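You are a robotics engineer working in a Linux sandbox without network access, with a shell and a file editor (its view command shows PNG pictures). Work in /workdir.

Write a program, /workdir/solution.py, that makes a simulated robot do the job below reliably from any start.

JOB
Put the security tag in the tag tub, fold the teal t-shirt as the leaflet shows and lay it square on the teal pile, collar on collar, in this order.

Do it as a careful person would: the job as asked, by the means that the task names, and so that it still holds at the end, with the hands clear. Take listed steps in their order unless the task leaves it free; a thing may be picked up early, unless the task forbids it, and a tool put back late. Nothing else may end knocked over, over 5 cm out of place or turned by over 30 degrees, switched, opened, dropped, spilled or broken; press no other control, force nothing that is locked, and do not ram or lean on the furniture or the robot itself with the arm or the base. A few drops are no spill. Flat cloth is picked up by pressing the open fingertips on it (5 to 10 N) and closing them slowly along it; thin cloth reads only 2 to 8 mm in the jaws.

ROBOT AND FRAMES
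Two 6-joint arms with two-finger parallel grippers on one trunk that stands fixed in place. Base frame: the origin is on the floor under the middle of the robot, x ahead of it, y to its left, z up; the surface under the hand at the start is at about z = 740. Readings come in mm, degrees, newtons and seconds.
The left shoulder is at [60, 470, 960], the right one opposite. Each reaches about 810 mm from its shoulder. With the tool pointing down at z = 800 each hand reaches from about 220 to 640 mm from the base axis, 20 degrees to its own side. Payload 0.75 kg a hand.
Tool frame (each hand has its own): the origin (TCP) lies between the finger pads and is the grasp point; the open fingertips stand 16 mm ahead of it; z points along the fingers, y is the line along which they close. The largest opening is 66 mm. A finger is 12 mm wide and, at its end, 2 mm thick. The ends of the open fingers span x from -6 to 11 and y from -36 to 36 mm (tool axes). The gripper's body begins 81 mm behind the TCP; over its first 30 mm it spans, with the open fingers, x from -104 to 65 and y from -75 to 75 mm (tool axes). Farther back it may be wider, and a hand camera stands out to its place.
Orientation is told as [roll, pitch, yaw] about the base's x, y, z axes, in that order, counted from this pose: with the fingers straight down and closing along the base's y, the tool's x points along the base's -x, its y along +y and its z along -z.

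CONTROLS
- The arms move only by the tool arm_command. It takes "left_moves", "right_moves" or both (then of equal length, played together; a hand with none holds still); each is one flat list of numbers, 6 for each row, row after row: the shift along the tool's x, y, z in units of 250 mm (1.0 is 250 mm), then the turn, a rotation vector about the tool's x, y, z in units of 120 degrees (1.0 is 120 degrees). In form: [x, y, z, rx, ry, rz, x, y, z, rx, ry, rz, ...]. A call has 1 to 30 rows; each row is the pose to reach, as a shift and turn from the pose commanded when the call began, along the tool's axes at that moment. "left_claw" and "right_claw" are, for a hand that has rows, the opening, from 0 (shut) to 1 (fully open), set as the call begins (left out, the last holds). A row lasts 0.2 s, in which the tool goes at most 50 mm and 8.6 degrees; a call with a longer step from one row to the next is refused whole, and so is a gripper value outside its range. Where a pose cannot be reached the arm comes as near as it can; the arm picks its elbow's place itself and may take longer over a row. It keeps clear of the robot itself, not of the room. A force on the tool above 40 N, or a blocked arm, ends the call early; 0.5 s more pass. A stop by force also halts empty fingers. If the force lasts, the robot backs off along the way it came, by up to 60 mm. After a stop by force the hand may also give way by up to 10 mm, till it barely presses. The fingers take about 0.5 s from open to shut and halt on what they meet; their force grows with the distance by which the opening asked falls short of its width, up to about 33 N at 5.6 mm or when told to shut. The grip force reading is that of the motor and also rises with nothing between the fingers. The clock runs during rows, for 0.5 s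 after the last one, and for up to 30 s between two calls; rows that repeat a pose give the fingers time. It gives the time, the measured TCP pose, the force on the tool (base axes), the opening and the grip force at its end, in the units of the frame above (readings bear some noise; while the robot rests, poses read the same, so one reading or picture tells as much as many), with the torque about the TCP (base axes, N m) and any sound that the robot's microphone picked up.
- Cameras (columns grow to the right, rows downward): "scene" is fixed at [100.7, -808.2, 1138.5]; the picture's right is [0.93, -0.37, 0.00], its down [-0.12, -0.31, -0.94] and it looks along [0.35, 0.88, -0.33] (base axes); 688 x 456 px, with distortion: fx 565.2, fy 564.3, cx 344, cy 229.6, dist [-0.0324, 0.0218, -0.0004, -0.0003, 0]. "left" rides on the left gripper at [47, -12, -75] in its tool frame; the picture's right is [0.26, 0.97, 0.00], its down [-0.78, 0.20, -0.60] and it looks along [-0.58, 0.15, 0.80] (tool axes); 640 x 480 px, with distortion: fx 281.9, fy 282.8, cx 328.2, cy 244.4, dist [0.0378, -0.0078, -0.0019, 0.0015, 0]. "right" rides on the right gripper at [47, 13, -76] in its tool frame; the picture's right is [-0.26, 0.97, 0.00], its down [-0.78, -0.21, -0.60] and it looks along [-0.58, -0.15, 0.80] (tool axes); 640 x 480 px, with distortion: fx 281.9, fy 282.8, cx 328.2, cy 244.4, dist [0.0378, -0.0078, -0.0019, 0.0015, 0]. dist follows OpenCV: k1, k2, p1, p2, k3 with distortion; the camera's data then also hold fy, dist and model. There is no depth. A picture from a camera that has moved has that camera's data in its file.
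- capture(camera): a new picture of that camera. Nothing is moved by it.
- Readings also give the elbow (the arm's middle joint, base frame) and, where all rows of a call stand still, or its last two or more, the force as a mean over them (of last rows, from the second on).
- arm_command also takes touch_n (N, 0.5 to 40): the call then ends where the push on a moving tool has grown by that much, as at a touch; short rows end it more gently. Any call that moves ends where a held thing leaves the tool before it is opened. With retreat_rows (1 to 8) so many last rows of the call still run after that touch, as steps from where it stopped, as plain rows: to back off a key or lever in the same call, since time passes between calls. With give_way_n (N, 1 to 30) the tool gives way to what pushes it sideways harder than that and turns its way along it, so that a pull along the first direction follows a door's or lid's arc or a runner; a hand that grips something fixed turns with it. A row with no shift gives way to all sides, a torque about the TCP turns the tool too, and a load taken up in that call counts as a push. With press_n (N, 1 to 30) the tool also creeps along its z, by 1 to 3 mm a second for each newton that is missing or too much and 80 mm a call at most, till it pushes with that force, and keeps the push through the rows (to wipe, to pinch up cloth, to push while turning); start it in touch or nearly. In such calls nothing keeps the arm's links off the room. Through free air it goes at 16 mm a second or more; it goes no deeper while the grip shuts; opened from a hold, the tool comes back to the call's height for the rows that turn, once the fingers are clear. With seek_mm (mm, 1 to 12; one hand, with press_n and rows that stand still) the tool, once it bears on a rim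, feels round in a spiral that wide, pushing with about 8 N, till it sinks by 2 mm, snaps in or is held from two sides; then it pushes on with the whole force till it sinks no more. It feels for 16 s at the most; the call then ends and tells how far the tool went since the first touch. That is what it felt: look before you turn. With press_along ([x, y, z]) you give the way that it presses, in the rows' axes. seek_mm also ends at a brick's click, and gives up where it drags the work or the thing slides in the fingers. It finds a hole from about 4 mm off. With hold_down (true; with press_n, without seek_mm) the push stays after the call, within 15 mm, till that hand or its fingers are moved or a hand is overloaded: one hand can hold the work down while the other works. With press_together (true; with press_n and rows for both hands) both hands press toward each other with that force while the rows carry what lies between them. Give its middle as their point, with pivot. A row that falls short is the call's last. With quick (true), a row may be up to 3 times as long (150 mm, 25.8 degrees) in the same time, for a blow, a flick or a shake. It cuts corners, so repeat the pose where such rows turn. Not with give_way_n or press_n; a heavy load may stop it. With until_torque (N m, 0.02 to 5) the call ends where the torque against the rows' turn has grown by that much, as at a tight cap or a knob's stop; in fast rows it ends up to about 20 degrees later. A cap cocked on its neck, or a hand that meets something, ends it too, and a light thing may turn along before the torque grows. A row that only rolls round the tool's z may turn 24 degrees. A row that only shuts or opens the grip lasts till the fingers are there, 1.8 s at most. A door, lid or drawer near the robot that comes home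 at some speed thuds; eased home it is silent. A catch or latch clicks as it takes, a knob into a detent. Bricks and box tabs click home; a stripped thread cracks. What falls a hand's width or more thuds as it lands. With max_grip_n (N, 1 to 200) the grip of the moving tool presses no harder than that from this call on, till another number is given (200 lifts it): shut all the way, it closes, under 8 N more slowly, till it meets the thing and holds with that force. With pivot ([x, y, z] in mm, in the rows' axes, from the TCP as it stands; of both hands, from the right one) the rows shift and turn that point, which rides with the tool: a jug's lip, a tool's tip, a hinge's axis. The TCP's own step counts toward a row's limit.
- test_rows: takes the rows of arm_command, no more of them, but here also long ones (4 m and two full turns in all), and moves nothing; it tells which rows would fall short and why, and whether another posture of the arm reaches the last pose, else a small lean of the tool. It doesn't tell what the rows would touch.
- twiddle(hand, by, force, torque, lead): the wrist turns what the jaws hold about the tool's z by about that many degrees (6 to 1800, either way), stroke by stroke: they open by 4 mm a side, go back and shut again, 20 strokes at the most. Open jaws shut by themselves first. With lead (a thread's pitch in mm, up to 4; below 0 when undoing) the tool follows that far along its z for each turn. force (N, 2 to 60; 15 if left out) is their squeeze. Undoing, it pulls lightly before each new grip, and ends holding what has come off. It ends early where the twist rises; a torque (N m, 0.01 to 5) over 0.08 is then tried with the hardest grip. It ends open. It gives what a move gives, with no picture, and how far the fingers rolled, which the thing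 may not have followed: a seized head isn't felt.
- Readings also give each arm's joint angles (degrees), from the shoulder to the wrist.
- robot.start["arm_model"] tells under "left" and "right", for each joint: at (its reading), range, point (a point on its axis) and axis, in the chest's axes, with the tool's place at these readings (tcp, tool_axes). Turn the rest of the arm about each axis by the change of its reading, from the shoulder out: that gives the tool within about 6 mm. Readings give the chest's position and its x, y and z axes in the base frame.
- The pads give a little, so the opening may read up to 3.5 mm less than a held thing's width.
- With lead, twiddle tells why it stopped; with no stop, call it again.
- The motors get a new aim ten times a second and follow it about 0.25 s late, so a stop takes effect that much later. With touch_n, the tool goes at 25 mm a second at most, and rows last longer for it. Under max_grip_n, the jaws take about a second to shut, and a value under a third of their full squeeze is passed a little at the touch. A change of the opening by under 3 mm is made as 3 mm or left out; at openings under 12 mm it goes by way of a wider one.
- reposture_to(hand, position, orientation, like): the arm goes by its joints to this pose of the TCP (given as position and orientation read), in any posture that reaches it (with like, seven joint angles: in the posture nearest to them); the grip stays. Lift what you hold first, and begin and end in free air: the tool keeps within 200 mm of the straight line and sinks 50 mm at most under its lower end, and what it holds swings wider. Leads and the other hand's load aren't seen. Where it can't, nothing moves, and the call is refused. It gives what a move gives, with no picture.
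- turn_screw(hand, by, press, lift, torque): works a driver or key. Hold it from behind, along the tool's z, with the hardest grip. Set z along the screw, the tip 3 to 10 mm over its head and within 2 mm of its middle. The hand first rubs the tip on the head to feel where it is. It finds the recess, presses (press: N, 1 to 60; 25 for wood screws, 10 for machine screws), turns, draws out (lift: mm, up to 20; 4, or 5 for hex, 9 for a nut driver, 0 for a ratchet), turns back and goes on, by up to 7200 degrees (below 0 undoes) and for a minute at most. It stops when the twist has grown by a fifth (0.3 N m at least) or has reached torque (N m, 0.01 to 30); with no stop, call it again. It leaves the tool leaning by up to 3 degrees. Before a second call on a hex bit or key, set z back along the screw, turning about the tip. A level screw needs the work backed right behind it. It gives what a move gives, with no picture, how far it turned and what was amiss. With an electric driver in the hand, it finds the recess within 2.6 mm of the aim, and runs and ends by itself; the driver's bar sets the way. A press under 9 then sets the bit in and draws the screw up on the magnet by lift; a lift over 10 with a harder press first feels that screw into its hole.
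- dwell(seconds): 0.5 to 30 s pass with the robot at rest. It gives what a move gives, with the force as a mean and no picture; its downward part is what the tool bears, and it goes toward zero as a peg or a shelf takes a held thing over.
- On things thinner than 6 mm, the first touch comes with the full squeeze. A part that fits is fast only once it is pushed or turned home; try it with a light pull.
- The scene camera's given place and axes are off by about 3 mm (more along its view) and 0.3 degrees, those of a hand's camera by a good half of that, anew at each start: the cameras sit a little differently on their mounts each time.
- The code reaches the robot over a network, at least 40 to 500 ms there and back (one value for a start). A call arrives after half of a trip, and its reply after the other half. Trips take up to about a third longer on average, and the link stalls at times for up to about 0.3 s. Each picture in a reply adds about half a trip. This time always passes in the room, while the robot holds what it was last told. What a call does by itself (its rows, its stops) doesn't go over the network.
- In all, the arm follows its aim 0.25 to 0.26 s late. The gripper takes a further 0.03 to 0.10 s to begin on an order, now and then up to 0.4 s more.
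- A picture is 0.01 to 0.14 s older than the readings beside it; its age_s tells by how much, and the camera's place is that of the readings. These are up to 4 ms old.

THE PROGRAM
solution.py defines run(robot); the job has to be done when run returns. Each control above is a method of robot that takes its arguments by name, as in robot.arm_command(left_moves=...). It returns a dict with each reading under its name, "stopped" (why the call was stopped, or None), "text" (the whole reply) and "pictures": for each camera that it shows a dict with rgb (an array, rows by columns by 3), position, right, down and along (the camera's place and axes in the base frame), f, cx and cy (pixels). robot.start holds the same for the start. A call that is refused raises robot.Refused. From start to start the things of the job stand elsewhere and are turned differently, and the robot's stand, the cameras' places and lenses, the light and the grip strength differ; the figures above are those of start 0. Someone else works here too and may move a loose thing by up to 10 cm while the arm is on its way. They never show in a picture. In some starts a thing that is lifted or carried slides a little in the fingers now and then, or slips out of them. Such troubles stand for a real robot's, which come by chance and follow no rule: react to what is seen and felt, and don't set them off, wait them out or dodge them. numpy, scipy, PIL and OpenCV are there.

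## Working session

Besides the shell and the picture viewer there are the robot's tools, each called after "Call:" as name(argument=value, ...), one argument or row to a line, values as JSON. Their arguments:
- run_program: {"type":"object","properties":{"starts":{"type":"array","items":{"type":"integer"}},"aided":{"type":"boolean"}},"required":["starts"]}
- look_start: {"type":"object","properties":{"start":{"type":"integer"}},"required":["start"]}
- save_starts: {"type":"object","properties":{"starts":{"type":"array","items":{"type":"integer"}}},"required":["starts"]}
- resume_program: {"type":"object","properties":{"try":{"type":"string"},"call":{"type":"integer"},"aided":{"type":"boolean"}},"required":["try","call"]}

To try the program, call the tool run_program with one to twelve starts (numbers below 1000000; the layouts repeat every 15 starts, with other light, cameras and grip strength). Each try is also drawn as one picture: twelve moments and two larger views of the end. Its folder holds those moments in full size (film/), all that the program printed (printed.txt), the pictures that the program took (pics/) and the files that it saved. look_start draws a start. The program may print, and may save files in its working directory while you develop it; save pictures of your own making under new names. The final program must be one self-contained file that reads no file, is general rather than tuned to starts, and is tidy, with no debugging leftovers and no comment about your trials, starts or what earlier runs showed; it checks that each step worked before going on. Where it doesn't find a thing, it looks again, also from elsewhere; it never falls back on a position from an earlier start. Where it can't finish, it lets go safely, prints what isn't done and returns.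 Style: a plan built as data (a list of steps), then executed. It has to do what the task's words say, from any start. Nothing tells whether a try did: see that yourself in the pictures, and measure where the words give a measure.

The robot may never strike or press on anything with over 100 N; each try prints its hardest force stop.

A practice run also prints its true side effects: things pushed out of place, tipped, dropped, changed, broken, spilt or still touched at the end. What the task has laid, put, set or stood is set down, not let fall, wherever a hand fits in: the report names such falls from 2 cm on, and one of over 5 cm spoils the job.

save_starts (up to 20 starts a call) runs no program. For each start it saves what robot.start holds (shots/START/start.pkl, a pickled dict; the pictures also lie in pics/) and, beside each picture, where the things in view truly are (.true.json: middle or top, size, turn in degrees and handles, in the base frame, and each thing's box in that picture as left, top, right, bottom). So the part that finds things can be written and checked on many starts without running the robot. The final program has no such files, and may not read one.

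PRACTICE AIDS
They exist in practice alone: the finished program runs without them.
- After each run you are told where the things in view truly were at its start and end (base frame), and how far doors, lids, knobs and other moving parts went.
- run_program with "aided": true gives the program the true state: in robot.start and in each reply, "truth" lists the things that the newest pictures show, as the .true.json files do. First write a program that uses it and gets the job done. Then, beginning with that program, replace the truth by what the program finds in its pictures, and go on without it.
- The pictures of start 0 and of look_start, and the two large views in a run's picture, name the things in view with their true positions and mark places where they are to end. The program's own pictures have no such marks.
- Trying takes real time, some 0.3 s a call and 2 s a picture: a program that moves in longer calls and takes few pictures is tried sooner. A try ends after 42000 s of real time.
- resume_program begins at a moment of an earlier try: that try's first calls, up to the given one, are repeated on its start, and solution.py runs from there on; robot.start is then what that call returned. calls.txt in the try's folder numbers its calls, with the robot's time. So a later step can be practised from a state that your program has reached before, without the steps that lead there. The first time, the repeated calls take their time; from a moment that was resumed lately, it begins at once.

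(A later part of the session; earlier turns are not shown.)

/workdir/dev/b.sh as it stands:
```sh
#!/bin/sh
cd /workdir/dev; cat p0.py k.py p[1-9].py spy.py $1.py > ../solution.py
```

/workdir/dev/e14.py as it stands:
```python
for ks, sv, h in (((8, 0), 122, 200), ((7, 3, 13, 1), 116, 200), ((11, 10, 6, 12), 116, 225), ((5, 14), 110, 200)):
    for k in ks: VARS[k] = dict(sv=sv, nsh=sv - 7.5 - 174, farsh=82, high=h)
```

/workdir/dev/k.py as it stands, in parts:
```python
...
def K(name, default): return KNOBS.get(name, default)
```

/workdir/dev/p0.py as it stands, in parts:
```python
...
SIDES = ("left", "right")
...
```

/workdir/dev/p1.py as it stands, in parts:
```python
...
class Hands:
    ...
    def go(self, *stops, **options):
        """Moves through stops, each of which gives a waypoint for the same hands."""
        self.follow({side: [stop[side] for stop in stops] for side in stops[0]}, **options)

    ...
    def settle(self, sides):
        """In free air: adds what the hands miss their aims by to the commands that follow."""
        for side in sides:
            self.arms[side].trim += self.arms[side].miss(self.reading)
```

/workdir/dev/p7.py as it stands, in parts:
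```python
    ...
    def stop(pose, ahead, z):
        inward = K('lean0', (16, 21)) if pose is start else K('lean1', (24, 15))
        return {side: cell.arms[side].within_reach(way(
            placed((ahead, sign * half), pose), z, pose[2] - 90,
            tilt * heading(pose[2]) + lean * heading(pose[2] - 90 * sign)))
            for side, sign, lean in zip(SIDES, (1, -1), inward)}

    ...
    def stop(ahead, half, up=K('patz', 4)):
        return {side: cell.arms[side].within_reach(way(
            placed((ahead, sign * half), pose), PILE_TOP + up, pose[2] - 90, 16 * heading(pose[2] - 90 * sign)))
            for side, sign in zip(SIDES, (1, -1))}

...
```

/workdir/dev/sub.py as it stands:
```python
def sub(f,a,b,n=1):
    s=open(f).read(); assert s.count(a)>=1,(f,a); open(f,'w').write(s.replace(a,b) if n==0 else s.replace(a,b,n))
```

```bash
cd /workdir/dev; cat p4.py p5.py p6.py
```

```text
# ---------------------------------------------------------------- the tag

def find_tag(cell, views, mask=1.0):
    tabletop = closed(sightings(cell.overview, ["table", "teal"], TABLE), 19)  # the floor is as pale as the tag
    mask = mask * tabletop * cell.off_pile() * (1 - footprint(cell.tub.points(), 12, solid=True))
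    found = find(views, "white", TAG * [0.8, 0.6, 1], 750, range(-90, 90, 15), mask, least=0.75)
    if found is None:
        return None
    both_ways = [Shape("white", TAG, found.pose + [0, 0, turn]) for turn in (0, 180)]
    for shape in both_ways:
        fit([shape], views, limits=(12, 8, 5, 4, 1.5))
    return max(both_ways, key=lambda shape: shape.support)


def locate_tag(cell):
    """The tag's pose; looks from one place after another till it shows."""
    tag = None if cell.retries else find_tag(cell, cell.overview)
    views = []
    for first, second in (LOOKOUTS[:2], LOOKOUTS[2:]):
        if tag is None:
            views += cell.look_from(first) + cell.look_from(second)
            tag = find_tag(cell, views)
    require(tag, "the tag is not to be seen")
    return tag.pose


def free_spot(cell):
    """A bare place on the table that both hands reach."""
    room = clearance(evidence(cell.overview, "teal", TABLE + 2) < -0.5)
    for arm in cell.arms.values():
        room[distance(MAP, arm.shoulder) > 580] = 0
    room[MAP[..., 0] < 280] = 0
    return MAP.reshape(-1, 2)[room.argmax()]


def off_trunk(xy, z, yaw):
    """A waypoint that leans enough to keep the gripper's body off the robot's trunk."""
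    return way(xy, z, yaw, (-max(0, 280 - xy[0]) / 3, 0))


def take_tag(cell, side, pose):
    """Looks closely at the tag and grips it across; gives the waypoint of the grip."""
    hands = cell.hands
    yaw = wrap(pose[2], -30 if side == "left" else 20, 180)
    hands.go({side: off_trunk(pose, TABLE + 170, yaw)}, {side: off_trunk(pose, TABLE + 90, yaw)}, opening=OPENING)
    views = cell.look(side)
    tag = find_tag(cell, views, footprint([pose, pose], 150))
    require(tag, "the tag is no longer where it was")
    on_cloth = area(views, "teal", placed(rounded_box(70, 50, 8, [(745, 0)]), tag.pose)) > 700
    grip = off_trunk(placed([12 if on_cloth else 3, 0], tag.pose), TABLE + (12 if on_cloth else 4),
                     wrap(tag.pose[2], yaw, 180))
    grip[2] += 16 * abs(np.sin(np.radians(grip[4:] @ heading(grip[3] + 90))))
    note('   tag', tag.pose, tag.support, on_cloth, grip)  #DEV
    hands.go({side: raised(grip, 70)}, {side: raised(grip, 35)}, opening=46)
    hands.settle([side])
    hands.go({side: grip}, step=20)
    hands.stay([side], opening=0)
    require(8 < hands.width(side) < 34, "the fingers missed the tag")
    return grip


def set_tag_down(cell, side, goal):
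    hands = cell.hands
    hands.settle([side])
    hands.go({side: goal}, step=20)
    hands.stay([side], opening=hands.width(side) + 9)
    hands.go({side: raised(goal, 90)})


def look_at_tub(cell):
    views = cell.look_from({"right": way((max(cell.tub.pose[0] - 30, 250), cell.tub.pose[1]), 960, 0, (-15, 0))})
    tub = find(views, "yellow", TUB, 760, range(-90, 90, 10))
    if tub is None:
        tub = find(cell.look_from(LOOKOUTS[0]) + cell.look("scene"), "yellow", TUB, 760, range(-90, 90, 10))
    require(tub, "the tub is not to be seen")
    fit([tub], views, limits=(15, 10, 7, 5))
    note('   tub', tub.pose, tub.support)  #DEV
    cell.tub = tub
    return views


def move_tag(cell):
    """Carries the tag low to the tub, by way of a spot on the table if only the left hand reaches it."""
    hands = cell.hands
    pose = locate_tag(cell)
    if distance(pose, cell.arms["right"].shoulder) > 590:
        hands.go({"right": LOOKOUTS[1]["right"]})
        grip = take_tag(cell, "left", pose)
        goal = way(free_spot(cell), grip[2] + 1, 0)
        hands.go({"left": raised(grip, 32)}, {"left": raised(goal, 32)})
        set_tag_down(cell, "left", goal)
        pose = goal[[0, 1, 3]]
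    hands.go({"left": LOOKOUTS[1]["left"]})
    look_at_tub(cell)
    grip = take_tag(cell, "right", pose)
    across = wrap(cell.tub.pose[2] + 90, 0, 180)
    goal = off_trunk(cell.tub.pose, grip[2] + 7, across - np.copysign(45, across))
    goal[:3] += goal[4] * np.array([0.25, 0, -0.4])  # leaning fingers need more room at the far rim
    hands.go({"right": raised(grip, 50)}, {"right": raised(goal, 45)})
    set_tag_down(cell, "right", goal)


def see_tag_in_tub(cell):
    views = look_at_tub(cell)
    floor = placed(rounded_box(112, 62, 8, [(754, 0)]), cell.tub.pose)
    note('   in tub', area(views, "pale", floor), area(views, "white", floor), area(views, "yellow", floor)); tag('tub')  #DEV
    require(area(views, "pale", floor) > 200, "the tag is not in the tub")


# ---------------------------------------------------------------- handling cloth

def level_grip(arm, xy, z, axis, near_yaw=None):
    """A waypoint at which the fingers close along a bearing, with both tips at one height."""
    outward = bearing(xy[:2] - arm.shoulder[:2])
    yaw = wrap(axis - 90, outward if near_yaw is None else near_yaw, 180)
    try:
        point = arm.within_reach(way(xy, z - 14, yaw), wrap(yaw, outward, 180))
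    except Trouble:
        point = arm.within_reach(way(xy, z - 14, yaw))
    return raised(point, 14 + 6 * np.sin(np.radians(np.linalg.norm(point[4:]))))


def straddle(arm, edge, inward, opening, near_yaw, outside=7):
    """A grip with one finger on the cloth and the other just outside its edge."""
    return level_grip(arm, edge[:2] + (opening / 2 - outside) * heading(inward), TABLE + 2, inward, near_yaw)


def firm(cell, spots):
    """The aims that press the fingertips on spots with about 10 N; an arm is softer the farther it reaches."""
    return {side: raised(point, -np.clip(2 + (distance(point, cell.arms[side].shoulder) - 300) / 35, 3, 12))
            for side, point in spots.items()}


def press_on(cell, spots, opening):
    """Sets the open fingers on cloth, and goes deeper with a hand that is not felt to bear on it."""
    hands = cell.hands
    hands.go(above(spots, 65), above(spots, 20), opening=opening)
    hands.settle(spots)
    friction = {side: hands.upward_force(side) for side in spots}
    hands.go(firm(cell, spots), step=12)
    light = {side: point for side, point in spots.items() if hands.upward_force(side) < friction[side] + 3.5}
    for side in light:
        cell.arms[side].trim[2] -= 3.5
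    if light:
        hands.go(firm(cell, light), step=12)


def pinch(cell, grips, opening, lift):
    """Pinches cloth up; gives the waypoints at which the fingers began to close."""
    hands = cell.hands
    press_on(cell, grips, opening)
    pressed = {side: cell.arms[side].waypoint(hands.reading) for side in grips}
    peek(cell, 'before', *(grips if K('peek', 0) else ()))  #DEV
    hands.stay(grips, opening=0)
    hands.go(above(grips, lift), step=20)
    require(min(map(hands.width, grips)) > 0.8, "the fingers missed the cloth")
    return pressed


def drag(cell, spots, start, goal, z, axis, opening, near_yaws):
    """Slides the shirt from one pose to another under open fingers, set on spots of its own frame."""
    def stop(share, yaws):
        pose = start + share * (goal - start)
        return {side: level_grip(cell.arms[side], placed(spot, pose), z, pose[2] + axis, yaws.get(side))
                for side, spot in spots.items()}

    yaws = {side: point[3] for side, point in stop(0.5, near_yaws).items()}
    first, *path = [stop(share, yaws) for share in np.linspace(0, 1, 7)]
    cell.hands.go(above(first, 150))
    press_on(cell, first, opening)
    cell.hands.go(*[firm(cell, spots) for spots in path], step=16)
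    cell.hands.go(above(path[-1], 80), step=25)


def stroke_out(cell, strokes, length, opening=20):
    """Lets go of cloth and strokes the pinched part flat; strokes gives each hand's bearing and height."""
    hands = cell.hands
    hands.stay(strokes, opening=opening)
    hands.go(*[{side: np.r_[hands.aim(side)[:2] + far * heading(toward), z + up, hands.aim(side)[3:]]
                for side, (toward, z) in strokes.items()}
               for far, up in ((14, 0), (length, 0), (length + 5, 70))], step=15)


def gable(start, end):
    """Waypoints that fold cloth over while it hangs straight down from the fingers."""
    points = []
    for share, height in ((0.12, 0.3), (0.44, 0.95), (0.56, 1), (0.9, 0.28)):
        points.append(start + share * (end - start))
        points[-1][2] = max(TABLE + 4 + 0.46 * height * distance(start, end), end[2] + 3 if share > 0.5 else 0)
    return points + [end]


# ---------------------------------------------------------------- folding

IN_FRONT = np.array([385.0, -45.0, -47.0])  # where both hands reach a shoulder and a corner of the hem
SPREAD = np.array([342.0, -10.0, -91.5])  # where the shirt comes to lie face down


def find_rumpled(cell, views, turns):
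    cell.shirt = find(views, "teal", RUMPLED, 744, turns, cell.off_pile(), solid=False)
    require(cell.shirt, "the shirt is not to be seen")
    fit([cell.shirt], views, limits=(30, 20, 12, 8, 5))
    note('   shirt', cell.shirt.pose, cell.shirt.support)  #DEV


def draw_in(cell):
    views = cell.look_from(LOOKOUTS[0])
    if cell.retries:
        views += cell.look_from(LOOKOUTS[1])
    find_rumpled(cell, views, range(-180, 180, 5))
    drag(cell, {"right": (-50, -100), "left": (-10, 125)}, cell.shirt.pose, IN_FRONT, TABLE + 5, 0, OPENING, {})


def see_shirt_in_front(cell):
    cell.views = cell.look_from({"left": way((290, 300), 1000, 0), "right": way((440, -70), 1000, 45)})
    tag('ov drag')  #DEV
    find_rumpled(cell, cell.views, range(-90, 0, 5))
    pose = cell.shirt.pose
    require(distance(pose, IN_FRONT) < 45 and abs(pose[2] - IN_FRONT[2]) < 20, "the shirt has not come along")


def spread(cell):
    """Hangs the shirt from one side, lays it out face down toward the robot and folds the held side in."""
    hands, opening = cell.hands, 36 + 4 * cell.retries
    top, hem = (Shape("teal", part, cell.shirt.pose, False) for part in (RUMPLED_TOP, RUMPLED_HEM))
    fit([top], cell.views, limits=(12, 8, 5))
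    fit([hem], cell.views, limits=(15, 12, 8, 5))
    seam = np.array([109 - (K('sv', 128) - 52) * 41 / 99, K('sv', 128)])
    corner = placed(HEM_CORNER + 4 * heading(-34), hem.pose)
    grips = {"right": straddle(cell.arms["right"], placed(seam, top.pose), top.pose[2] + 195, opening, 60),
             "left": straddle(cell.arms["left"], corner, min(hem.pose[2] - 100, -140), opening, 125, 5)}
    pinch(cell, grips, opening, 22)
    shoulder, corner = seam + (opening - 7) * heading(195), np.array([opening - 343.0, 150.0])
    y, (apart, lower) = -14 - shoulder[0], shoulder - corner
    hang, turn = TABLE + 248 + shoulder[1], grips["left"][3] + 88

    def stop(x, z, skew=0):
        return {"right": way((x + skew, y), z, 20), "left": way((x, y + apart), z - lower, -88)}

    hands.go({"right": way((480, -40), 870, 45), "left": way((390, 270), 890, 0.6 * turn - 88)},
             {"right": way((480, -55), 1000, 25), "left": way((460, 285), 1040, 0.2 * turn - 88)},
             stop(500, hang + 25), step=35)
    hands.go(stop(626, hang + 18), step=14, eased=True)
    hands.settle(SIDES)
    hands.stay(SIDES, 5)
    hands.go(stop(622, hang + 8), stop(594, hang - 15), stop(550, hang - 86), stop(485, hang - 116), stop(388, 890, 138 - shoulder[1]),
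             stop(352, 880, 138 - shoulder[1]), step=25, eased=True)
    middle = pull_straight(cell)
    hands.go(*[{"right": way((middle["right"] + right, y), z, 20),
                "left": way((middle["left"] + left, y + apart - 1), z - share * lower, -88)}
               for right, left, z, share in ((-62, -72, 800, 1), (K('nsh', -35) - 0.2 * (shoulder[1] + K('nsh', -35)), -74, 774, 0.5), (K('nsh', -35), K('nhem', -60), 760, 0))],
             step=15)
    stroke_out(cell, {"left": (10, TABLE + 14), "right": (-70, TABLE + 19)}, 44)


def pull_straight(cell):
    """Draws the half laid shirt to its place; gives the x of its middle line abreast of each hand."""
    hands, lying = cell.hands, Shape("teal", OPEN_SIDE[2:], SPREAD, False)
    abreast = {"left": (-290, 0), "right": (45, 0)}
    for pulls_left in (3, 2, 1, 0):
        fit([lying], cell.look("left", "right", "scene"), limits=(45, 30, 20, 12, 8, 5))
        pose = lying.pose if lying.support > 30 else SPREAD
        excess = {side: placed(spot, pose)[0] - placed(spot, SPREAD)[0] for side, spot in abreast.items()}
        note('   lying', lying.pose, lying.support, *excess.values()); tag('laid')  #DEV
        if max(excess.values()) < 6 or not pulls_left:
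            return {side: placed(spot, pose)[0] for side, spot in abreast.items()}
        hands.go({side: hands.aim(side) - [np.clip(excess[side], 0, 30), 0, 0, 0, 0, 0] for side in SIDES}, step=12)


def see_half_folded(cell):
    cell.views = cell.look_from({"left": way((270, 270), 1090, 0), "right": way((270, -55), 1090, 0)})
    peek(cell, 'ov half', 'scene')  #DEV
    found = find(cell.views, "teal", HALF_FOLDED, 744, range(-115, -65, 4), cell.off_pile(), solid=False, least=0.74)
    require(found, "the shirt does not lie spread out")
    cell.shirt = Shape("teal", OPEN_SIDE, found.pose, False)
    fit([cell.shirt], cell.views, limits=(30, 20, 12, 8, 5))


def fold_far_side(cell):
    """Folds the far side in by its hem and the tip of its sleeve."""
    hands, pose, opening = cell.hands, cell.shirt.pose, 40 + 4 * cell.retries
    points = within(silhouette(cell.views, TABLE + 5, cell.pile), pose)
    near = np.array([extent(points, 1, -1, *lane) for lane in ((-315, -265), (20, 70))])
    far = np.array([np.clip(K('hemw', 184) - near[0], 80, 100), K('farsh', 90)])
    sleeve = farthest(points, 85) + np.arange(8, 60, 4)[:, None] * heading(-59)
    tip = sleeve[np.argmax(distance(placed(sleeve, pose), cell.arms["right"].shoulder) < 725)]
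    corner = farthest(points, 135)
    edge = np.array([corner[0] + 20, extent(points, 1, 1, corner[0] + 10, corner[0] + 40)])
    note('   half', pose, cell.shirt.support, 'near', near, 'tip', tip, 'corner', corner)  #DEV
    grips = {"right": straddle(cell.arms["right"], placed(tip, pose), pose[2] + 235, opening, 55),
             "left": straddle(cell.arms["left"], placed(edge, pose), pose[2] - 90, opening, -90)}
    pinch(cell, grips, opening, 15)
    pose = pose + np.r_[20 * heading(pose[2] + 85), 0]  # closing fingers draw the whole shirt toward them
    routes = {}
    for side, start, inward, turn in (("right", tip, 235, K('turn', 50)), ("left", edge, -90, 0)):
        u, v = start + (opening - 7) * heading(inward)
        crease, slope = np.interp(u, [-290, 45], far), (far[1] - far[0]) / 335
        mirrored = (u + 2 * (v - crease) * slope, 2 * crease - v + 10)
        routes[side] = gable(grips[side], way(placed(mirrored, pose), TABLE + 22, grips[side][3] + turn))
    hands.follow(routes, step=20)
    stroke_out(cell, {"left": (pose[2] - 90, TABLE + 16), "right": (pose[2] - 55, TABLE + K("sz", 19))}, 42)


def see_strip(cell):
    views = cell.look_from({"left": way((280, 270), 1090, 0), "right": way((280, -55), 1090, 0)})
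    peek(cell, 'ov strip', 'scene')  #DEV
    outline = silhouette(views, TABLE + 8, cell.pile)
    cell.folded = strip = Folded(*oblong(outline, cell.shirt.pose[2]), outline)
    note('   strip', *strip[:3])  #DEV
    require(380 < strip.length < 460 and np.ptp(within(outline, strip.pose)[:, 1]) < 260,
            "the sides of the shirt are not folded in")


def halve(cell):
    """Lifts the strip by its shoulders and turns the chest over onto the hem, so that it lies face up."""
    hands, (pose, length, widths, outline), opening = cell.hands, cell.folded, K('shoulder', 46) + 4 * cell.retries
    points = within(outline, pose)
    edges = {side: sign * extent(points, 1, sign, length / 2 - 80, length / 2 - 30)
             for side, sign in (("left", -1), ("right", 1))}
    grips = {}
    for side, yaw, lean in (("left", -90, -3), ("right", 90, -15)):
        v = edges[side] - np.copysign(K('vin', 18), edges[side])
        top = extent(points, 0, 1, v - 6, v + 6)
        grips[side] = way(placed((top + K('outside', 4) - opening / 2, v), pose), TABLE + 5, pose[2] + yaw, (lean, 0))
    hands.go({"left": way((grips["left"][0], 90), 950, -180), "right": way((grips["right"][0], -170), 950, 0)})
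    held = {side: within(point, pose) for side, point in pinch(cell, grips, opening, 15).items()}
    middle = (held["left"] + held["right"]) / 2
    note('   held', held, edges)  #DEV

    def stop(ahead, height, slope, aside=0.0):
        """The hands above the strip's line, with the cloth between them at a slope."""
        waypoints = {}
        for side, grip in grips.items():
            u, v = held[side] - middle
            place = middle + [ahead + u * heading(slope)[0], aside + v + np.copysign(K('apart', 2), v)]
            point = np.r_[placed(place, pose), TABLE + height + u * heading(slope)[1], grip[3:]]
            waypoints[side] = cell.arms[side].within_reach(point, -90 if side == "left" else 90)
        return waypoints

    # The strip is drawn along till the right hand can reach over its hem.
    far = max(ahead for ahead in range(0, 200, 4)
              if distance(placed(held["left"] + (ahead, 0), pose), cell.arms["left"].shoulder) < 735)
    hands.go(stop(0.4 * far, 70, 20), stop(far, K('high', 215), 55), step=20, eased=True)
    peek(cell, 'drawn', 'scene')  #DEV
    hands.go(stop(far - 85, 195, 95), step=18, eased=True)
    points = within(silhouette(cell.look("right"), TABLE + 6, cell.pile), pose)
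    peek(cell, 'chest up', 'scene')  #DEV
    hem = -extent(points, 0, -1, edges["right"] - 55, edges["right"] - 15)
    aside = extent(points, 1, 1, hem + 15, hem + 75) - extent(within(outline, pose), 1, 1, -195, -135)
    aside = np.clip(aside, -25, 25) + K('aside', 0)
    end = np.clip(hem - middle[0], far - 315, far - 220) + opening - K('beyond', 62)
    note('   hem', hem, far, hem - middle[0] - far, 'aside', aside, 'end', end)  #DEV
    hands.go(stop(end + 165, 185, 100, 0.6 * aside), stop(end + 70, 95, 150, aside), step=18, eased=True)
    hands.settle(SIDES)
    hands.go(stop(end + 22, 50, 168, aside), stop(end, 28, 180, aside), step=16)
    peek(cell, 'chest down', 'scene')  #DEV
    stroke_out(cell, {"left": (pose[2] + 180, TABLE + K('lz', 25)), "right": (pose[2] + 180, TABLE + K('rz', 32))},
               opening + 5, 22)
    hands.go({"left": hands.aim("left") + [10, 170, 90, 0, 0, 0], "right": way((440, -120), 940, 0, (-14, 0))})
    cell.folded = cell.folded._replace(pose=pose + [0, 0, 180])


def measure_packet(cell, views):
    """The folded shirt on the table, from its fold to the tips of its collar."""
    outline = silhouette(views, TABLE + 12, cell.pile)
    pose, _, widths = oblong(outline, cell.folded.pose[2])
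    points = within(outline, pose)
    front = np.mean([extent(points, 0, 1, *lane) for lane in ((-72, -44), (44, 72))])
    back = extent(points, 0, -1, -60, 60)
    pose[:2] = placed(((front - back) / 2, 0), pose)
    cell.folded = Folded(pose, front + back, widths, outline)
    note('   packet', *cell.folded[:3], area(views, "orange", placed(rounded_box(140, 100, 8, [(765, 0)]), pose)))  #DEV
    require(180 < front + back < 280 and 140 < widths.mean() < 240, "the folded shirt has not the right size")


def see_packet(cell):
    cell.views = cell.look_from({"left": way((280, 130), 1090, 0), "right": way((280, -200), 1090, 0)})
    peek(cell, 'ov packet', 'scene')  #DEV
    measure_packet(cell, cell.views)
```

```bash
cd /workdir/dev; cat p7.py p8.py spy.py; cat s16.py; cat sub.py; cat r0.py r10.py; cat mk.py
```

```text
# ---------------------------------------------------------------- the pile
# The folded shirt keeps its shape only when both hands carry it, and the left one does not reach the pile.
# So the pile is slid toward the middle of the table to take the shirt, and then back to its place.

ASIDE = np.array([432.0, 168.0, 27.0])  # where the folded shirt waits beside the pile
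CREEP = 0.4  # the share of the fingers' way along its side that a pushed pile follows


def arc(start, goal, share):
    """A pose on the arc that leads from one pose to another."""
    turn = goal[2] - start[2]
    chord = about_z((share - 1) * turn / 2)[:2, :2] @ (goal - start)[:2]
    return np.r_[start[:2] + chord * share * np.sinc(share * turn / 360) / np.sinc(turn / 360), start[2] + share * turn]


def course(start, goal):
    """The way from one pose to another: along the pile's length, and across it."""
    return within(goal, [start[0], start[1], (start[2] + goal[2]) / 2])


def find_pile(cell, views):
    mask = footprint([cell.pile.pose, cell.pile.pose if cell.home is None else cell.home], 260)
    if not cell.laid:
        mask *= 1 - footprint(cell.folded.outline, 12)
    pile = find(views, "teal", PILE_WITH_SHIRT if cell.laid else PILE, 790, range(-48, 61, 6), mask, least=0.35)
    require(pile, "the pile is not to be seen")
    fit([pile], views, limits=(30, 20, 12, 8, 5))
    note('   pile', pile.pose, pile.support, piles())  #DEV
    cell.pile = pile


def see_pile(cell):
    y = cell.pile.pose[1]
    cell.views = cell.look_from({"left": way((380, 230), 1050, -45), "right": way((290, y + 30), 1100, 0)})
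    cell.views += cell.look_from({"right": way((400, y - 130), 1100, 50)}) + cell.look("scene")
    find_pile(cell, cell.views)


def draw_aside(cell):
    see_pile(cell)
    drag(cell, {"left": (42, 56), "right": (-84, -56)}, cell.folded.pose, ASIDE, TABLE + 8, 78, 24, {"left": 30})
    cell.folded = cell.folded._replace(pose=ASIDE)


def see_packet_aside(cell):
    views = cell.look_from({"left": way((300, 170), 1090, 0), "right": way((330, -130), 1090, 20)})
    measure_packet(cell, views)
    pose = cell.folded.pose
    require(distance(pose, ASIDE) < 35 and abs(pose[2] - ASIDE[2]) < 14, "the folded shirt has not come along")
    find_pile(cell, views + cell.views[1:])


def meeting_place(cell):
    """A pose for the pile that both hands reach well, and that it gets to clear of the other things."""
    free = sightings(cell.overview + cell.views, ["table"], TABLE) + footprint(cell.pile.points(), 30, solid=True)
    room = clearance(closed(free, 5) > footprint(cell.tub.points(), solid=True))
    ends = np.vstack([np.linspace((x, -94), (x, 94), 9) for x in (-115, 115)])
    start = cell.pile.pose

    def worth(goal):
        swept = np.array([placed(ends, arc(start, goal, share)) for share in np.linspace(0.1, 1, 19)])
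        gap = pick(room, (swept - MAP_CORNER) / CELL).min()
        stretch = distance(placed((122, 60), goal), cell.arms["left"].shoulder)
        worth.last = gap, stretch, course(start, goal)  #DEV
        return (min(gap, 35) - 0.3 * max(stretch - 630, 0) - 0.02 * course(start, goal)[0] ** 2
                - 0.2 * abs(goal[2] - 22) - 0.5 * max(420 - goal[0], 0))

    goal = max((np.array([x, -95.0, turn]) for x in range(400, 520, 5) for turn in range(3, 43, 3)), key=worth)
    note('   meet', start, goal, worth(goal), worth.last)  #DEV
    return goal


def push_pile(cell, side, goal, lean):
    """Pushes the pile along an arc with the backs of two open fingers, as far as the hand reaches."""
    hands, arm, start = cell.hands, cell.arms[side], cell.pile.pose
    along, across = course(start, goal)
    slide = np.clip(along / CREEP - along, -60, 60)
    behind = -np.sign(across)
    # A pile turns about a point that is the nearer, the farther off its middle it is pushed.
    lever = np.clip(7000 * np.radians(goal[2] - start[2]) / across, -35, 35) - 12

    def pusher(share, gap=0.0, up=0.0):
        pose = arc(start, goal, share)
        toward = pose[2] - 90 * behind
        spot = placed((lever + slide * (share - 0.5), behind * (97 + gap)), pose)
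        point = way(spot, TABLE + 8 - 4 * share + up, toward)
        if side == "left":
            point = arm.within_reach(arm.leaning(point, toward, lean), toward)
        else:
            point = arm.within_reach(point + np.r_[0, 0, 0, 0, lean * heading(toward)])
        return {side: raised(point, 36 * abs(np.sin(np.radians(point[4:] @ heading(pose[2])))))}

    def reached(share):
        return distance(placed((lever, behind * 97), arc(start, goal, share)), arm.shoulder) < 700

    end = max(filter(reached, np.linspace(0, 1, 41)), default=0.0)
    require(end > 0, f"the {side} hand does not reach the pile")
    hands.go(pusher(0, 30, 170), opening=OPENING)
    hands.go(pusher(0, 30, 25))
    hands.settle([side])
    cell.pile.values = np.array(arc(start, goal, end))
    hands.go(pusher(0, 18), *map(pusher, np.linspace(0, end, 9)), step=16)
    peek(cell, 'pushed', 'scene'); note(piles(), cell.pile.pose, lever, slide)  #DEV
    hands.go(pusher(end, 25, 8), pusher(end, 40, 170))


def fetch_pile(cell):
    if cell.home is None:
        cell.home = cell.pile.pose.copy()
    push_pile(cell, "right", meeting_place(cell), 20)


def see_both(cell):
    views = cell.look_from({"left": way((300, 130), 1090, 0), "right": way((330, -130), 1090, 20)})
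    find_pile(cell, views + cell.look("scene"))
    tag('ov met')  #DEV
    measure_packet(cell, views)
    require(cell.pile.pose[1] > -135, "the pile has not come along")


def lay_on_pile(cell):
    """Hangs the folded shirt from its fold and lays it down on the pile, collar first."""
    hands, (start, length, widths, _) = cell.hands, cell.folded
    opening, tilt = K('fold', 52) + 6 * cell.retries, 15
    goal = np.r_[placed((0, K('gy', 5)), cell.pile.pose), cell.pile.pose[2] + K('gt', 1.5)]
    half, hang = widths[0] / 2 - K('inset', 30), PILE_LENGTH - 0.66 * opening + 4
    fold, top = -length / 2, PILE_TOP + hang + 35
    end = 0.66 * opening - PILE_LENGTH / 2 - 3 + K('gx', 0)

    def stop(pose, ahead, z):
        inward = K('lean0', (16, 21)) if pose is start else K('lean1', (24, 15))
        return {side: cell.arms[side].within_reach(way(
            placed((ahead, sign * half), pose), z, pose[2] - 90,
            tilt * heading(pose[2]) + lean * heading(pose[2] - 90 * sign)))
            for side, sign, lean in zip(SIDES, (1, -1), inward)}

    grips = stop(start, fold - 4 + opening / 2, TABLE + 5 + opening / 2 * np.sin(np.radians(tilt)))
    hands.go(above(grips, 150))
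    pinch(cell, grips, opening, 20)
    hands.go(stop(start, fold + 50, 810), stop(start, -fold - 85, TABLE + length - 50), stop(start, -fold - 80, top),
             step=22, eased=True)
    hands.go(stop(goal, 122, top), step=20, eased=True)
    hands.settle(SIDES)
    hands.stay(SIDES, 4)
    peek(cell, 'over pile', 'scene')  #DEV
    cell.laid = True
    hands.go(stop(goal, 122, PILE_TOP + hang + 12), stop(goal, 92, PILE_TOP + hang - 15),
             stop(goal, end + 50, PILE_TOP + 80), stop(goal, end, PILE_TOP + 24), step=16, eased=True)
    hands.stay(SIDES, opening=40)
    hands.go(stop(goal, end - 30, PILE_TOP + 24), stop(goal, end - 55, PILE_TOP + 28),
             stop(goal, end - 55, PILE_TOP + 120), step=18)


def look_down_on_pile(cell):
    pose = cell.pile.pose
    cell.hands.go({"left": way((330, 190), 1090, -20), "right": way(placed((-85, 35), pose), 1100, pose[2], (-6, 0))},
                  opening=OPENING)
    cell.views = cell.look("right")
    peek(cell, 'ov laid')  #DEV
    cell.folded = cell.folded._replace(outline=silhouette(cell.views, PILE_TOP + 13))
    note('   overhang', overhang(cell), area(cell.views, "orange", placed(rounded_box(140, 100, 8, [(828, 0)]), pose)))  #DEV


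def overhang(cell):
    points = within(cell.folded.outline, cell.pile.pose)
    return (np.abs(points) - [PILE_LENGTH / 2, PILE_WIDTH / 2]).max()


def see_shirt_on_pile(cell):
    require(cell.laid, "the shirt is not on the pile")
    look_down_on_pile(cell)
    require(overhang(cell) < 60, "the shirt hangs off the pile")


def square_up(cell):
    """Pats both sides at once where the shirt juts out most, just above the top of the pile."""
    hands, pose = cell.hands, cell.pile.pose

    def stop(ahead, half, up=K('patz', 4)):
        return {side: cell.arms[side].within_reach(way(
            placed((ahead, sign * half), pose), PILE_TOP + up, pose[2] - 90, 16 * heading(pose[2] - 90 * sign)))
            for side, sign in zip(SIDES, (1, -1))}

    for allowed in (9, 12, 14):
        points = within(cell.folded.outline, pose)
        ahead, out = farthest(np.c_[points[:, 0], np.abs(points[:, 1])], 90)
        if out < PILE_WIDTH / 2 + allowed:
            return
        ahead = np.clip(ahead, -75, 75)
        hands.go(stop(ahead, out + 40, 110), stop(ahead, out + 40), stop(ahead, out + 15), opening=30)
        hands.settle(SIDES)
        hands.go(stop(ahead, K('pat', 92)), step=10)
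        hands.go(stop(ahead, out + 20, 12), stop(ahead, out + 40, 110), step=25)
        look_down_on_pile(cell)


def see_shirt_square(cell):
    require(overhang(cell) < 17, f"the shirt juts out {overhang(cell):.0f} mm over the pile")


def return_pile(cell):
    """The left hand pushes as far as it reaches; the right one then has room to go on."""
    if cell.home is None:
        return
    if cell.pile.pose[1] > -150:
        cell.hands.go({"right": way((400, -400), 1050, 0)})
        push_pile(cell, "left", cell.home, 35)
        cell.hands.go({"left": way((350, 250), 1000, -40)})
        see_pile(cell)
    if abs(course(cell.pile.pose, cell.home)[1]) > 15:
        push_pile(cell, "right", cell.home - np.r_[8 * heading(cell.home[2] + 90), 0], 24)


def see_pile_home(cell):
    if cell.home is not None:
        see_pile(cell)
        cell.look_from({'right': way(placed((-85, 35), cell.pile.pose), 1100, cell.pile.pose[2], (-6, 0))}); peek(cell, 'ov end', 'scene')  #DEV
        require(distance(cell.pile.pose, cell.home) < 35 and abs(cell.pile.pose[2] - cell.home[2]) < 20,
                "the pile is not back in its place")


# ---------------------------------------------------------------- the plan

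# check looks whether act has worked; again looks whether it can be tried once more.
Step = namedtuple("Step", "name act check again tries", defaults=(None, 3))

PLAN = [
    Step("find the shirt, the pile and the tub", survey, see_things, tries=2),
    Step("put the security tag in the tub", move_tag, see_tag_in_tub, tries=7),
    Step("draw the shirt in front of the robot", draw_in, see_shirt_in_front),
    Step("spread it face down and fold its near side in", spread, see_half_folded, see_shirt_in_front),
    Step("fold its far side and sleeve in", fold_far_side, see_strip, see_half_folded),
    Step("fold hem and collar together, face up", halve, see_packet, see_strip),
    Step("draw the folded shirt aside", draw_aside, see_packet_aside, see_packet),
    Step("slide the pile within reach of both hands", fetch_pile, see_both, see_pile),
    Step("lay the shirt on the pile", lay_on_pile, see_shirt_on_pile, see_both),
    Step("pat it square", square_up, see_shirt_square, tries=1),
]
# This is done also when the plan breaks off.
TIDY_UP = [
    Step("slide the pile back to its place", return_pile, see_pile_home, see_pile),
]


def let_go(cell):
    """Lowers what the hands hold, opens them and lifts them clear."""
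    hands = cell.hands
    for arm in cell.arms.values():
        arm.aim = arm.waypoint(hands.reading)
    low = {side: hands.aim(side) for side in SIDES if 0.8 < hands.width(side) and hands.reading[side + "_finger_force"] > 8}
    for point in low.values():
        over_things = any(distance(point, thing.pose) < 190 for thing in (cell.pile, cell.tub))
        point[2] = min(point[2], PILE_TOP + 30 if over_things else TABLE + 25)
    if low:
        hands.go(low, step=20)
        hands.stay(low, opening=34)
    hands.go({side: raised(hands.aim(side), max(0, 930 - hands.aim(side)[2])) for side in SIDES}, step=25)


def works(cell, name, action):
    """Runs an action; if it runs into trouble, says so and lets go."""
    try:
        if action:
            action(cell)
        return True
    except (Trouble, cell.robot.Refused) as trouble:
        print(f"{name}: {trouble}")
        note('TROUBLE', name, trouble)  #DEV
        if action is not let_go:
            works(cell, "let go", let_go)
        return False


def perform(cell, step):
    for cell.retries in range(step.tries):
        note('STEP', step.name, cell.retries)  #DEV
        if cell.retries and not works(cell, step.name, step.again):
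            break
        works(cell, step.name, step.act)
        if works(cell, step.name, step.check):
            return True
    return False


def run(robot):
    cell = Cell(robot)
    robot.hands = cell.hands  #DEV
    undone = list(PLAN)
    while undone and perform(cell, undone[0]):
        undone.pop(0)
    undone += [step for step in TIDY_UP if not perform(cell, step)]
    works(cell, "let go", let_go)
    print("Not done: " + "; ".join(step.name for step in undone) + "." if undone else "Done.")


import pickle, time
np.set_printoptions(precision=1, suppress=True, linewidth=200)
LOG = []
def note(*a):
    with open('notes.txt', 'a') as f: print(*a, file=f)
class Spy:
    def __init__(s, robot):
        s.r = robot; s.start = robot.start; s.Refused = robot.Refused; s.hands = None; s.n = 0; s.t0 = time.time()
        LOG.append({**robot.start, 'call': 'start'})
    def __getattr__(s, name):
        def f(**kw):
            rep = getattr(s.r, name)(**kw); s.n += 1
            d = {**rep, 'call': name, 'n': s.n, 'args': {k: v for k, v in kw.items() if 'moves' not in k}}; LOG.append(d)
            if name == 'arm_command':
                for h in SIDES:
                    if h + '_moves' in kw and s.hands:
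                        a = s.hands.arms[h]; m = a.miss(rep); d[h + '_dbg'] = dict(angles=a.angles.copy(), play=a.play.copy(), trim=a.trim.copy(), aim=a.aim.copy(), offsets=a.offsets.copy())
                        note(f"{s.n:3d} t={rep['time']:.1f} w={time.time()-s.t0:.0f} {h[0]} n={len(kw[h+'_moves'])//6} at={a.waypoint(rep)} miss={m[:3]} F={np.array(rep[h+'_ft_force'])} g={rep[h+'_grip_width']} gf={rep[h+'_finger_force']} {str(rep['stopped'])[:90] if rep['stopped'] else ''}")
            else: note(f"{s.n:3d} {name} {kw if name!='test_rows' else ''}")
            for t in rep.get('truth', []):
                if t['name'] == 'teal t-shirt' and name == 'capture' and kw['camera'] == 'scene': note('    SHIRT', t.get('own_corners'), 'neck', t.get('neck'), 'top', t.get('top_z'), 'open', t.get('lies_open'))
            return rep
        return f
    def save(s):
        for d in LOG:
            for p in d.get('pictures', {}).values():
                if not isinstance(p['rgb'], bytes): p['rgb'] = cv2.imencode('.png', p['rgb'])[1].tobytes()
        pickle.dump(LOG, open('log.pkl', 'wb'))

def tag(name):
    LOG[-1].setdefault('tags', []).append(name); note('####', name)
def peek(cell, name, *cams):
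    for c in cams: cell.robot.capture(camera=c)
    tag(name)
def piles():
    F = {}
    for d in LOG:
        for t in d.get('truth', []):
            if 'folded' in t['name']: F[round((t['centre'][2] - 750) / 21)] = (*t['centre'][:2], t['yaw'] + 90)
    return np.array([F[k] for k in sorted(F)]).astype(int).tolist()
CENTRES={0:(501,142),1:(430,76),2:(499,60),3:(442,114),4:(464,99),5:(414,80),6:(478,105),7:(489,132),8:(462,107),9:(431,35),10:(434,-29),11:(433,118),12:(431,1),13:(419,25),14:(443,178)}
def layout(robot):
    t=[t for t in robot.start.get('truth', []) if t['name']=='teal t-shirt']
    return min(CENTRES,key=lambda k:np.hypot(*np.subtract(CENTRES[k],t[0]['centre'][:2]))) if t else None
VARS = {}
plain_run = run
def run(robot):
    robot = Spy(robot); k = layout(robot); KNOBS.update(VARS.get(k, {})); note('VAR', k, KNOBS)
    try: plain_run(robot)
    finally: robot.save()
from off import *
# s16.py tags cols RUN:START ... : every tagged view in the pile's frame, with truth
names=sys.argv[1].replace('_',' ').split(','); ims=[]
for a in sys.argv[3:]:
    run,st=map(int,a.split(':')); L,arms,V=calibrated(run,st); F={}
    for d in L:
        for t in d.get('truth',[]):
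            if 'folded' in t['name']: F[round((t['centre'][2]-750)/21)]=t
            if 'own_corners' in t: T=t
        for name in set(names)&set(d.get('tags',[])):
            P=np.array([*F[2]['centre'][:2],F[2]['yaw']+90]); C=S.own(np.array(T['corners']+[T['neck']],float),P); c=C[:4][np.argsort(np.arctan2(C[:4,1],C[:4,0]))]
            print(st,name,' '.join(str(x.round().astype(int)) for x in c),'neck',C[4].round(),'W',round(np.ptp(c[:,1])),'top',T['top_z']-802,'pile',P.astype(int),'low',np.r_[S.own(np.array(F[0]['centre'],float),P),F[0]['yaw']-F[2]['yaw']].round() if 0 in F else '')
            v=[v for v in V if v.cam=='right' and v.n<=d['n']][-1]; v.masks['rgb']=v.rgb[:,:,::-1].copy()
            X,Y=np.meshgrid(np.arange(145,-135,-1.),np.arange(135,-135,-1.),indexing='ij')
            im=np.ascontiguousarray(v.sample('rgb',S.placed(np.dstack([X,Y,np.full_like(X,815)]),P)).astype(np.uint8))
            cv2.rectangle(im,(135-94,145-114),(135+94,145+114),(0,0,255),1); cv2.rectangle(im,(135-109,145-129),(135+109,145+129),(0,200,255),1)
            for c in C: cv2.circle(im,(int(135-c[1]),int(145-c[0])),2,(255,0,255),-1)
            ims.append(label(im,f'{st} {name}'))
grid(ims,int(sys.argv[2]))
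def sub(f,a,b,n=1):
    s=open(f).read(); assert s.count(a)>=1,(f,a); open(f,'w').write(s.replace(a,b) if n==0 else s.replace(a,b,n))
def resumed(robot):
    cell = Cell(robot); robot.hands = cell.hands; key = np.r_[robot.start['right_position'], robot.start['left_position']]
    k = min(STATES, key=lambda k: np.abs(STATES[k]['key'] - key).sum()); s = STATES[k]; note('STATE', k)
    for h, a in cell.arms.items(): a.offsets[:] = s['off'][h]; a.aim = a.waypoint(robot.start)
    cell.pile = Shape('teal', PILE, np.array(s['pile'])); cell.tub = Shape('yellow', TUB, np.array(s['tub'])); cell.home = np.array(s['home']); cell.laid = True
    return cell
def run(robot):
    robot.start.setdefault('pictures', {}); robot = Spy(robot)
    try: trial(resumed(robot))
    finally: robot.save()
def trial(cell):
    cell.folded = Folded(0, 0, 0, 0)
    for f in (see_shirt_on_pile, square_up, see_shirt_square): works(cell, 'a', f)
"""state for resumed tries: mk.py RUN TAG STARTS -> st.py"""
from off import *
import re
run=int(sys.argv[1]); name=sys.argv[2].replace('_',' '); D={}
for st in map(int,sys.argv[3:]):
    L=pickle.load(open(f'/workdir/runs/{run:03d}_start{st}/log.pkl','rb')); o={}
    for d in L:
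        for h in S.SIDES:
            if h+'_dbg' in d: o[h]=d[h+'_dbg']['offsets'].round(3).tolist()
        if d['call']=='arm_command': n=d['n']; key=np.round(d['right_position']+d['left_position'] if isinstance(d['left_position'],list) else np.r_[d['right_position'],d['left_position']],1).tolist()
        if name in d.get('tags',[]): break
    T=open(f'/workdir/runs/{run:03d}_start{st}/notes.txt').read().split('#### '+name)[0]
    g=lambda p,i=-1:[float(x) for x in re.findall(r'\n   '+p+r' \[(.*?)\]',T)[i].split()]
    D[st]=dict(key=key,off=o,pile=g('pile'),home=g('meet',0),tub=g('tub')); print(st,n)
open('st.py','w').write('STATES = '+repr(D)+'\n')
```

```bash
cd /workdir; ls runs | tail -12; for r in 026 027 028; do for d in runs/${r}_*; do echo == $d; cut -c1-210 $d/notes.txt | tail -32; done; done
```

```text
019_start6
019_start7
019_start8
020_start5
021_start7
022_start12
023_start5
024_start7
025_start12
026_start5
027_start7
028_start12
== runs/026_start5
STATE 5
  1 t=292.4 w=1 l n=1 at=[ 330.1  191.1 1092.6  -19.9    0.1   -0.5] miss=[-0.2 -1.2 -2.7] F=[-3.1  3.3 -1.9] g=65.9 gf=0.0 
  1 t=292.4 w=1 r n=1 at=[ 322.3  -71.9 1095.3    4.8   -4.1    3. ] miss=[-1.1 -0.7  4.7] F=[-1.7 -1.3 -0.1] g=65.9 gf=0.0 
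  2 capture {'camera': 'right'}
#### ov laid
   overhang 21.26682838059216 896.0
  3 t=297.3 w=8 l n=16 at=[468.8  33.7 813.8 -84.9   1.5 -16.5] miss=[-4.3  1.  -7.8] F=[-14.1  12.7   0.9] g=30.0 gf=0.1 
  3 t=297.3 w=8 r n=16 at=[ 484.9 -222.5  803.1  -85.3   -1.9   16.3] miss=[ 1.2 -1.6  3. ] F=[-9.5 -4.1  2.2] g=30.0 gf=0.1 
  4 t=299.2 w=20 l n=5 at=[469.1  -3.1 806.9 -84.9   2.  -16. ] miss=[-1.1 -0.  -1. ] F=[-15.6  16.1   1.5] g=30.0 gf=0.0 
  4 t=299.2 w=20 r n=5 at=[ 484.7 -187.2  806.7  -85.4   -1.    16. ] miss=[-1.5  0.9 -0.7] F=[-10.   -6.    2.2] g=30.0 gf=0.0 
  5 t=301.6 w=37 l n=7 at=[459.2  61.6 905.8 -84.9   1.4 -15.5] miss=[ 3.2 -1.7  6.2] F=[-0.1 -0.6 -5.8] g=30.0 gf=0.1 
  5 t=301.6 w=37 r n=7 at=[ 487.1 -249.6  907.2  -85.4   -1.6   15.8] miss=[1.1 0.4 4.9] F=[ 0.2  0.8 -5.3] g=30.0 gf=0.1 
  6 t=304.9 w=39 l n=12 at=[ 326.5  191.7 1086.9  -20.     0.6   -0.4] miss=[ 3.7 -1.8  3. ] F=[ 2.9 -1.2 -3. ] g=65.9 gf=0.1 
  6 t=304.9 w=39 r n=12 at=[ 323.7  -75.9 1099.7    4.3   -3.6    2.3] miss=[-2.5  3.1  0.4] F=[-4.4 -7.6 -6.7] g=65.9 gf=0.0 
  7 capture {'camera': 'right'}
#### ov laid
   overhang 11.469255474761752 896.0
== runs/027_start7
STATE 7
  1 t=260.1 w=1 l n=1 at=[ 329.8  191.6 1096.6  -19.9    0.4   -0.8] miss=[ 0.3 -1.8 -6.7] F=[-8.6  6.5 -5.7] g=65.8 gf=0.0 
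  1 t=260.1 w=1 r n=1 at=[ 419.4 -123.2 1105.3   40.7    2.4    7.8] miss=[ 0.3 -0.7 -5.3] F=[-3.4 -2.9 -5.4] g=65.8 gf=0.1 
  2 capture {'camera': 'right'}
#### ov laid
   overhang 15.440407753632385 848.0
  3 t=264.6 w=5 l n=16 at=[483.8  43.7 815.1 -48.8  10.5 -12.4] miss=[-4.3 -0.  -9.1] F=[-11.2  11.1   0.8] g=29.6 gf=0.1 
  3 t=264.6 w=5 r n=16 at=[ 645.  -132.6  819.8  -48.5   11.2   25.2] miss=[ -5.2 -11.5 -13.8] F=[-23.5 -10.6   0.2] g=29.9 gf=0.0 
  4 t=266.2 w=17 l n=4 at=[500.8  19.7 806.3 -49.5  10.3 -12.1] miss=[-0.9 -0.  -0.3] F=[-13.7  13.8   1.9] g=29.6 gf=0.1 
  4 t=266.2 w=17 r n=4 at=[ 623.5 -130.4  797.3  -50.1    7.8   23.3] miss=[-4.3 10.1  8.7] F=[-3.3 -3.1 -3.9] g=29.9 gf=0.1 
  5 t=268.4 w=33 l n=7 at=[460.3  60.2 906.  -50.3   9.9 -11.7] miss=[2.7 2.7 6. ] F=[-0.1 -1.2 -6.1] g=29.6 gf=0.0 
  5 t=268.4 w=33 r n=7 at=[ 653.9 -167.5  903.1  -49.9   16.1   26.1] miss=[2.  4.4 9. ] F=[ 1.7  0.5 -5.8] g=29.9 gf=0.1 
  6 t=271.9 w=35 l n=13 at=[ 328.3  191.4 1087.9  -20.3    0.4   -0. ] miss=[ 2.  -1.3  2.2] F=[ 0.6  0.9 -5.6] g=65.8 gf=0.1 
  6 t=271.9 w=35 r n=13 at=[ 415.1 -134.5 1089.3   39.9    1.2    6.5] miss=[ 4.2 10.6 11. ] F=[-0.3 -0.7 -3.7] g=65.8 gf=0.1 
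  7 capture {'camera': 'right'}
#### ov laid
   overhang 10.301234032839616 784.0
== runs/028_start12
STATE 12
  1 t=273.7 w=1 l n=1 at=[ 329.6  190.2 1096.8  -19.8    0.6   -0.8] miss=[ 0.6 -0.4 -6.8] F=[-5.8  6.1 -5.1] g=66.0 gf=0.0 
  1 t=273.7 w=1 r n=1 at=[ 325.9  -79.6 1099.5    9.3   -4.5    1.9] miss=[-0.1 -1.8  0.5] F=[ -8.5 -12.5  -8.4] g=66.0 gf=0.1 
  2 capture {'camera': 'right'}
#### ov laid
   overhang 20.641913651784293 688.0
  3 t=277.8 w=7 l n=15 at=[471.9  33.  814.6 -80.8   2.9 -16.3] miss=[-2.   2.6 -8.5] F=[-11.5  11.2   1. ] g=29.9 gf=0.0 
  3 t=277.8 w=7 r n=15 at=[ 506.8 -212.8  804.   -80.    -3.4   16.3] miss=[ 1.7 -6.4  2.1] F=[-9.8 -5.3  2.5] g=29.9 gf=0.1 
  4 t=279.6 w=24 l n=5 at=[478.9   0.8 805.5 -81.2   2.6 -15.9] miss=[-3.5 -1.6  0.5] F=[-13.8  14.9   2.3] g=29.9 gf=0.0 
  4 t=279.6 w=24 r n=5 at=[ 504.6 -184.8  805.6  -81.7   -2.    15.6] miss=[-1.4  2.   0.4] F=[-11.6  -6.7   2.2] g=29.9 gf=0.1 
  5 t=281.7 w=38 l n=7 at=[467.2  62.4 904.7 -81.1   2.2 -15.6] miss=[-1.4 -1.8  7.3] F=[ 0.7 -0.9 -6.2] g=29.9 gf=0.1 
  5 t=281.7 w=38 r n=7 at=[ 513.9 -241.7  906.1  -81.5   -2.7   15.7] miss=[-1.4 -2.3  5.9] F=[ 0.3  1.6 -5.2] g=29.9 gf=0.1 
  6 t=284.8 w=40 l n=12 at=[ 329.4  194.1 1086.4  -20.     0.2   -0.1] miss=[ 0.7 -4.   3.6] F=[ 1.9  0.5 -5. ] g=66.0 gf=0.0 
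  6 t=284.8 w=40 r n=12 at=[ 326.9  -85.3 1104.     8.    -3.8    1.7] miss=[-0.9  3.8 -4.1] F=[-10.1 -13.  -10.2] g=66.0 gf=0.0 
  7 capture {'camera': 'right'}
#### ov laid
   overhang 13.057678418616291 592.0
```

```bash
cd /workdir/dev; PYTHONPATH=. python3 - <<'E'
from sub import sub
sub('p6.py',"K('sv', 128)","K('sv', 115)",0)
sub('p6.py',"K('nsh', -35)","K('nsh', -61)",0)
sub('p6.py',"K('farsh', 90)","K('farsh', 84)",0)
sub('p6.py',"K('high', 215)","K('high', 210)",0)
sub('p7.py',"K('gx', 0)","K('gx', 1)",0)
sub('p7.py',"""        hands.settle(SIDES)
        hands.go(stop(ahead, K('pat', 92)), step=10)
""","""        for half in (103, K('pat', 92)):
            hands.settle(SIDES)
            hands.go(stop(ahead, half), step=10)
""")
sub('p7.py',"for allowed in (9, 12, 14):","for allowed in (7, 12, 14):")
E
echo "" > e14.py; ./b.sh e14; V=lying timeout 500 python3 fake.py 15 7 2>&1 | tail -8; ls /workdir/runs | sed 's/.*start//' | sort -n | uniq | tr '\n' ' '
```

```text
  call 63 BODY left [180. -37. 829.] [279. -71. 743.]
pat it square: the shirt is not in view
Done.
7 cpu 12.9 124 t=274.6 w=
   lying [352.4  -4.2 -92.5] 100 15.387557616218373 9.68066704930601
   lying [352.5  -4.2 -92.5] 100 15.395613201682238 9.729110842651437
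   lying [352.5  -4.2 -92.5] 100 15.395627170401553 9.729446932727853
   lying [352.5  -4.2 -92.5] 100 15.395627253459907 9.729449306046092
0 1 2 3 4 5 6 7 8 9 10 11 12 13 14 
```

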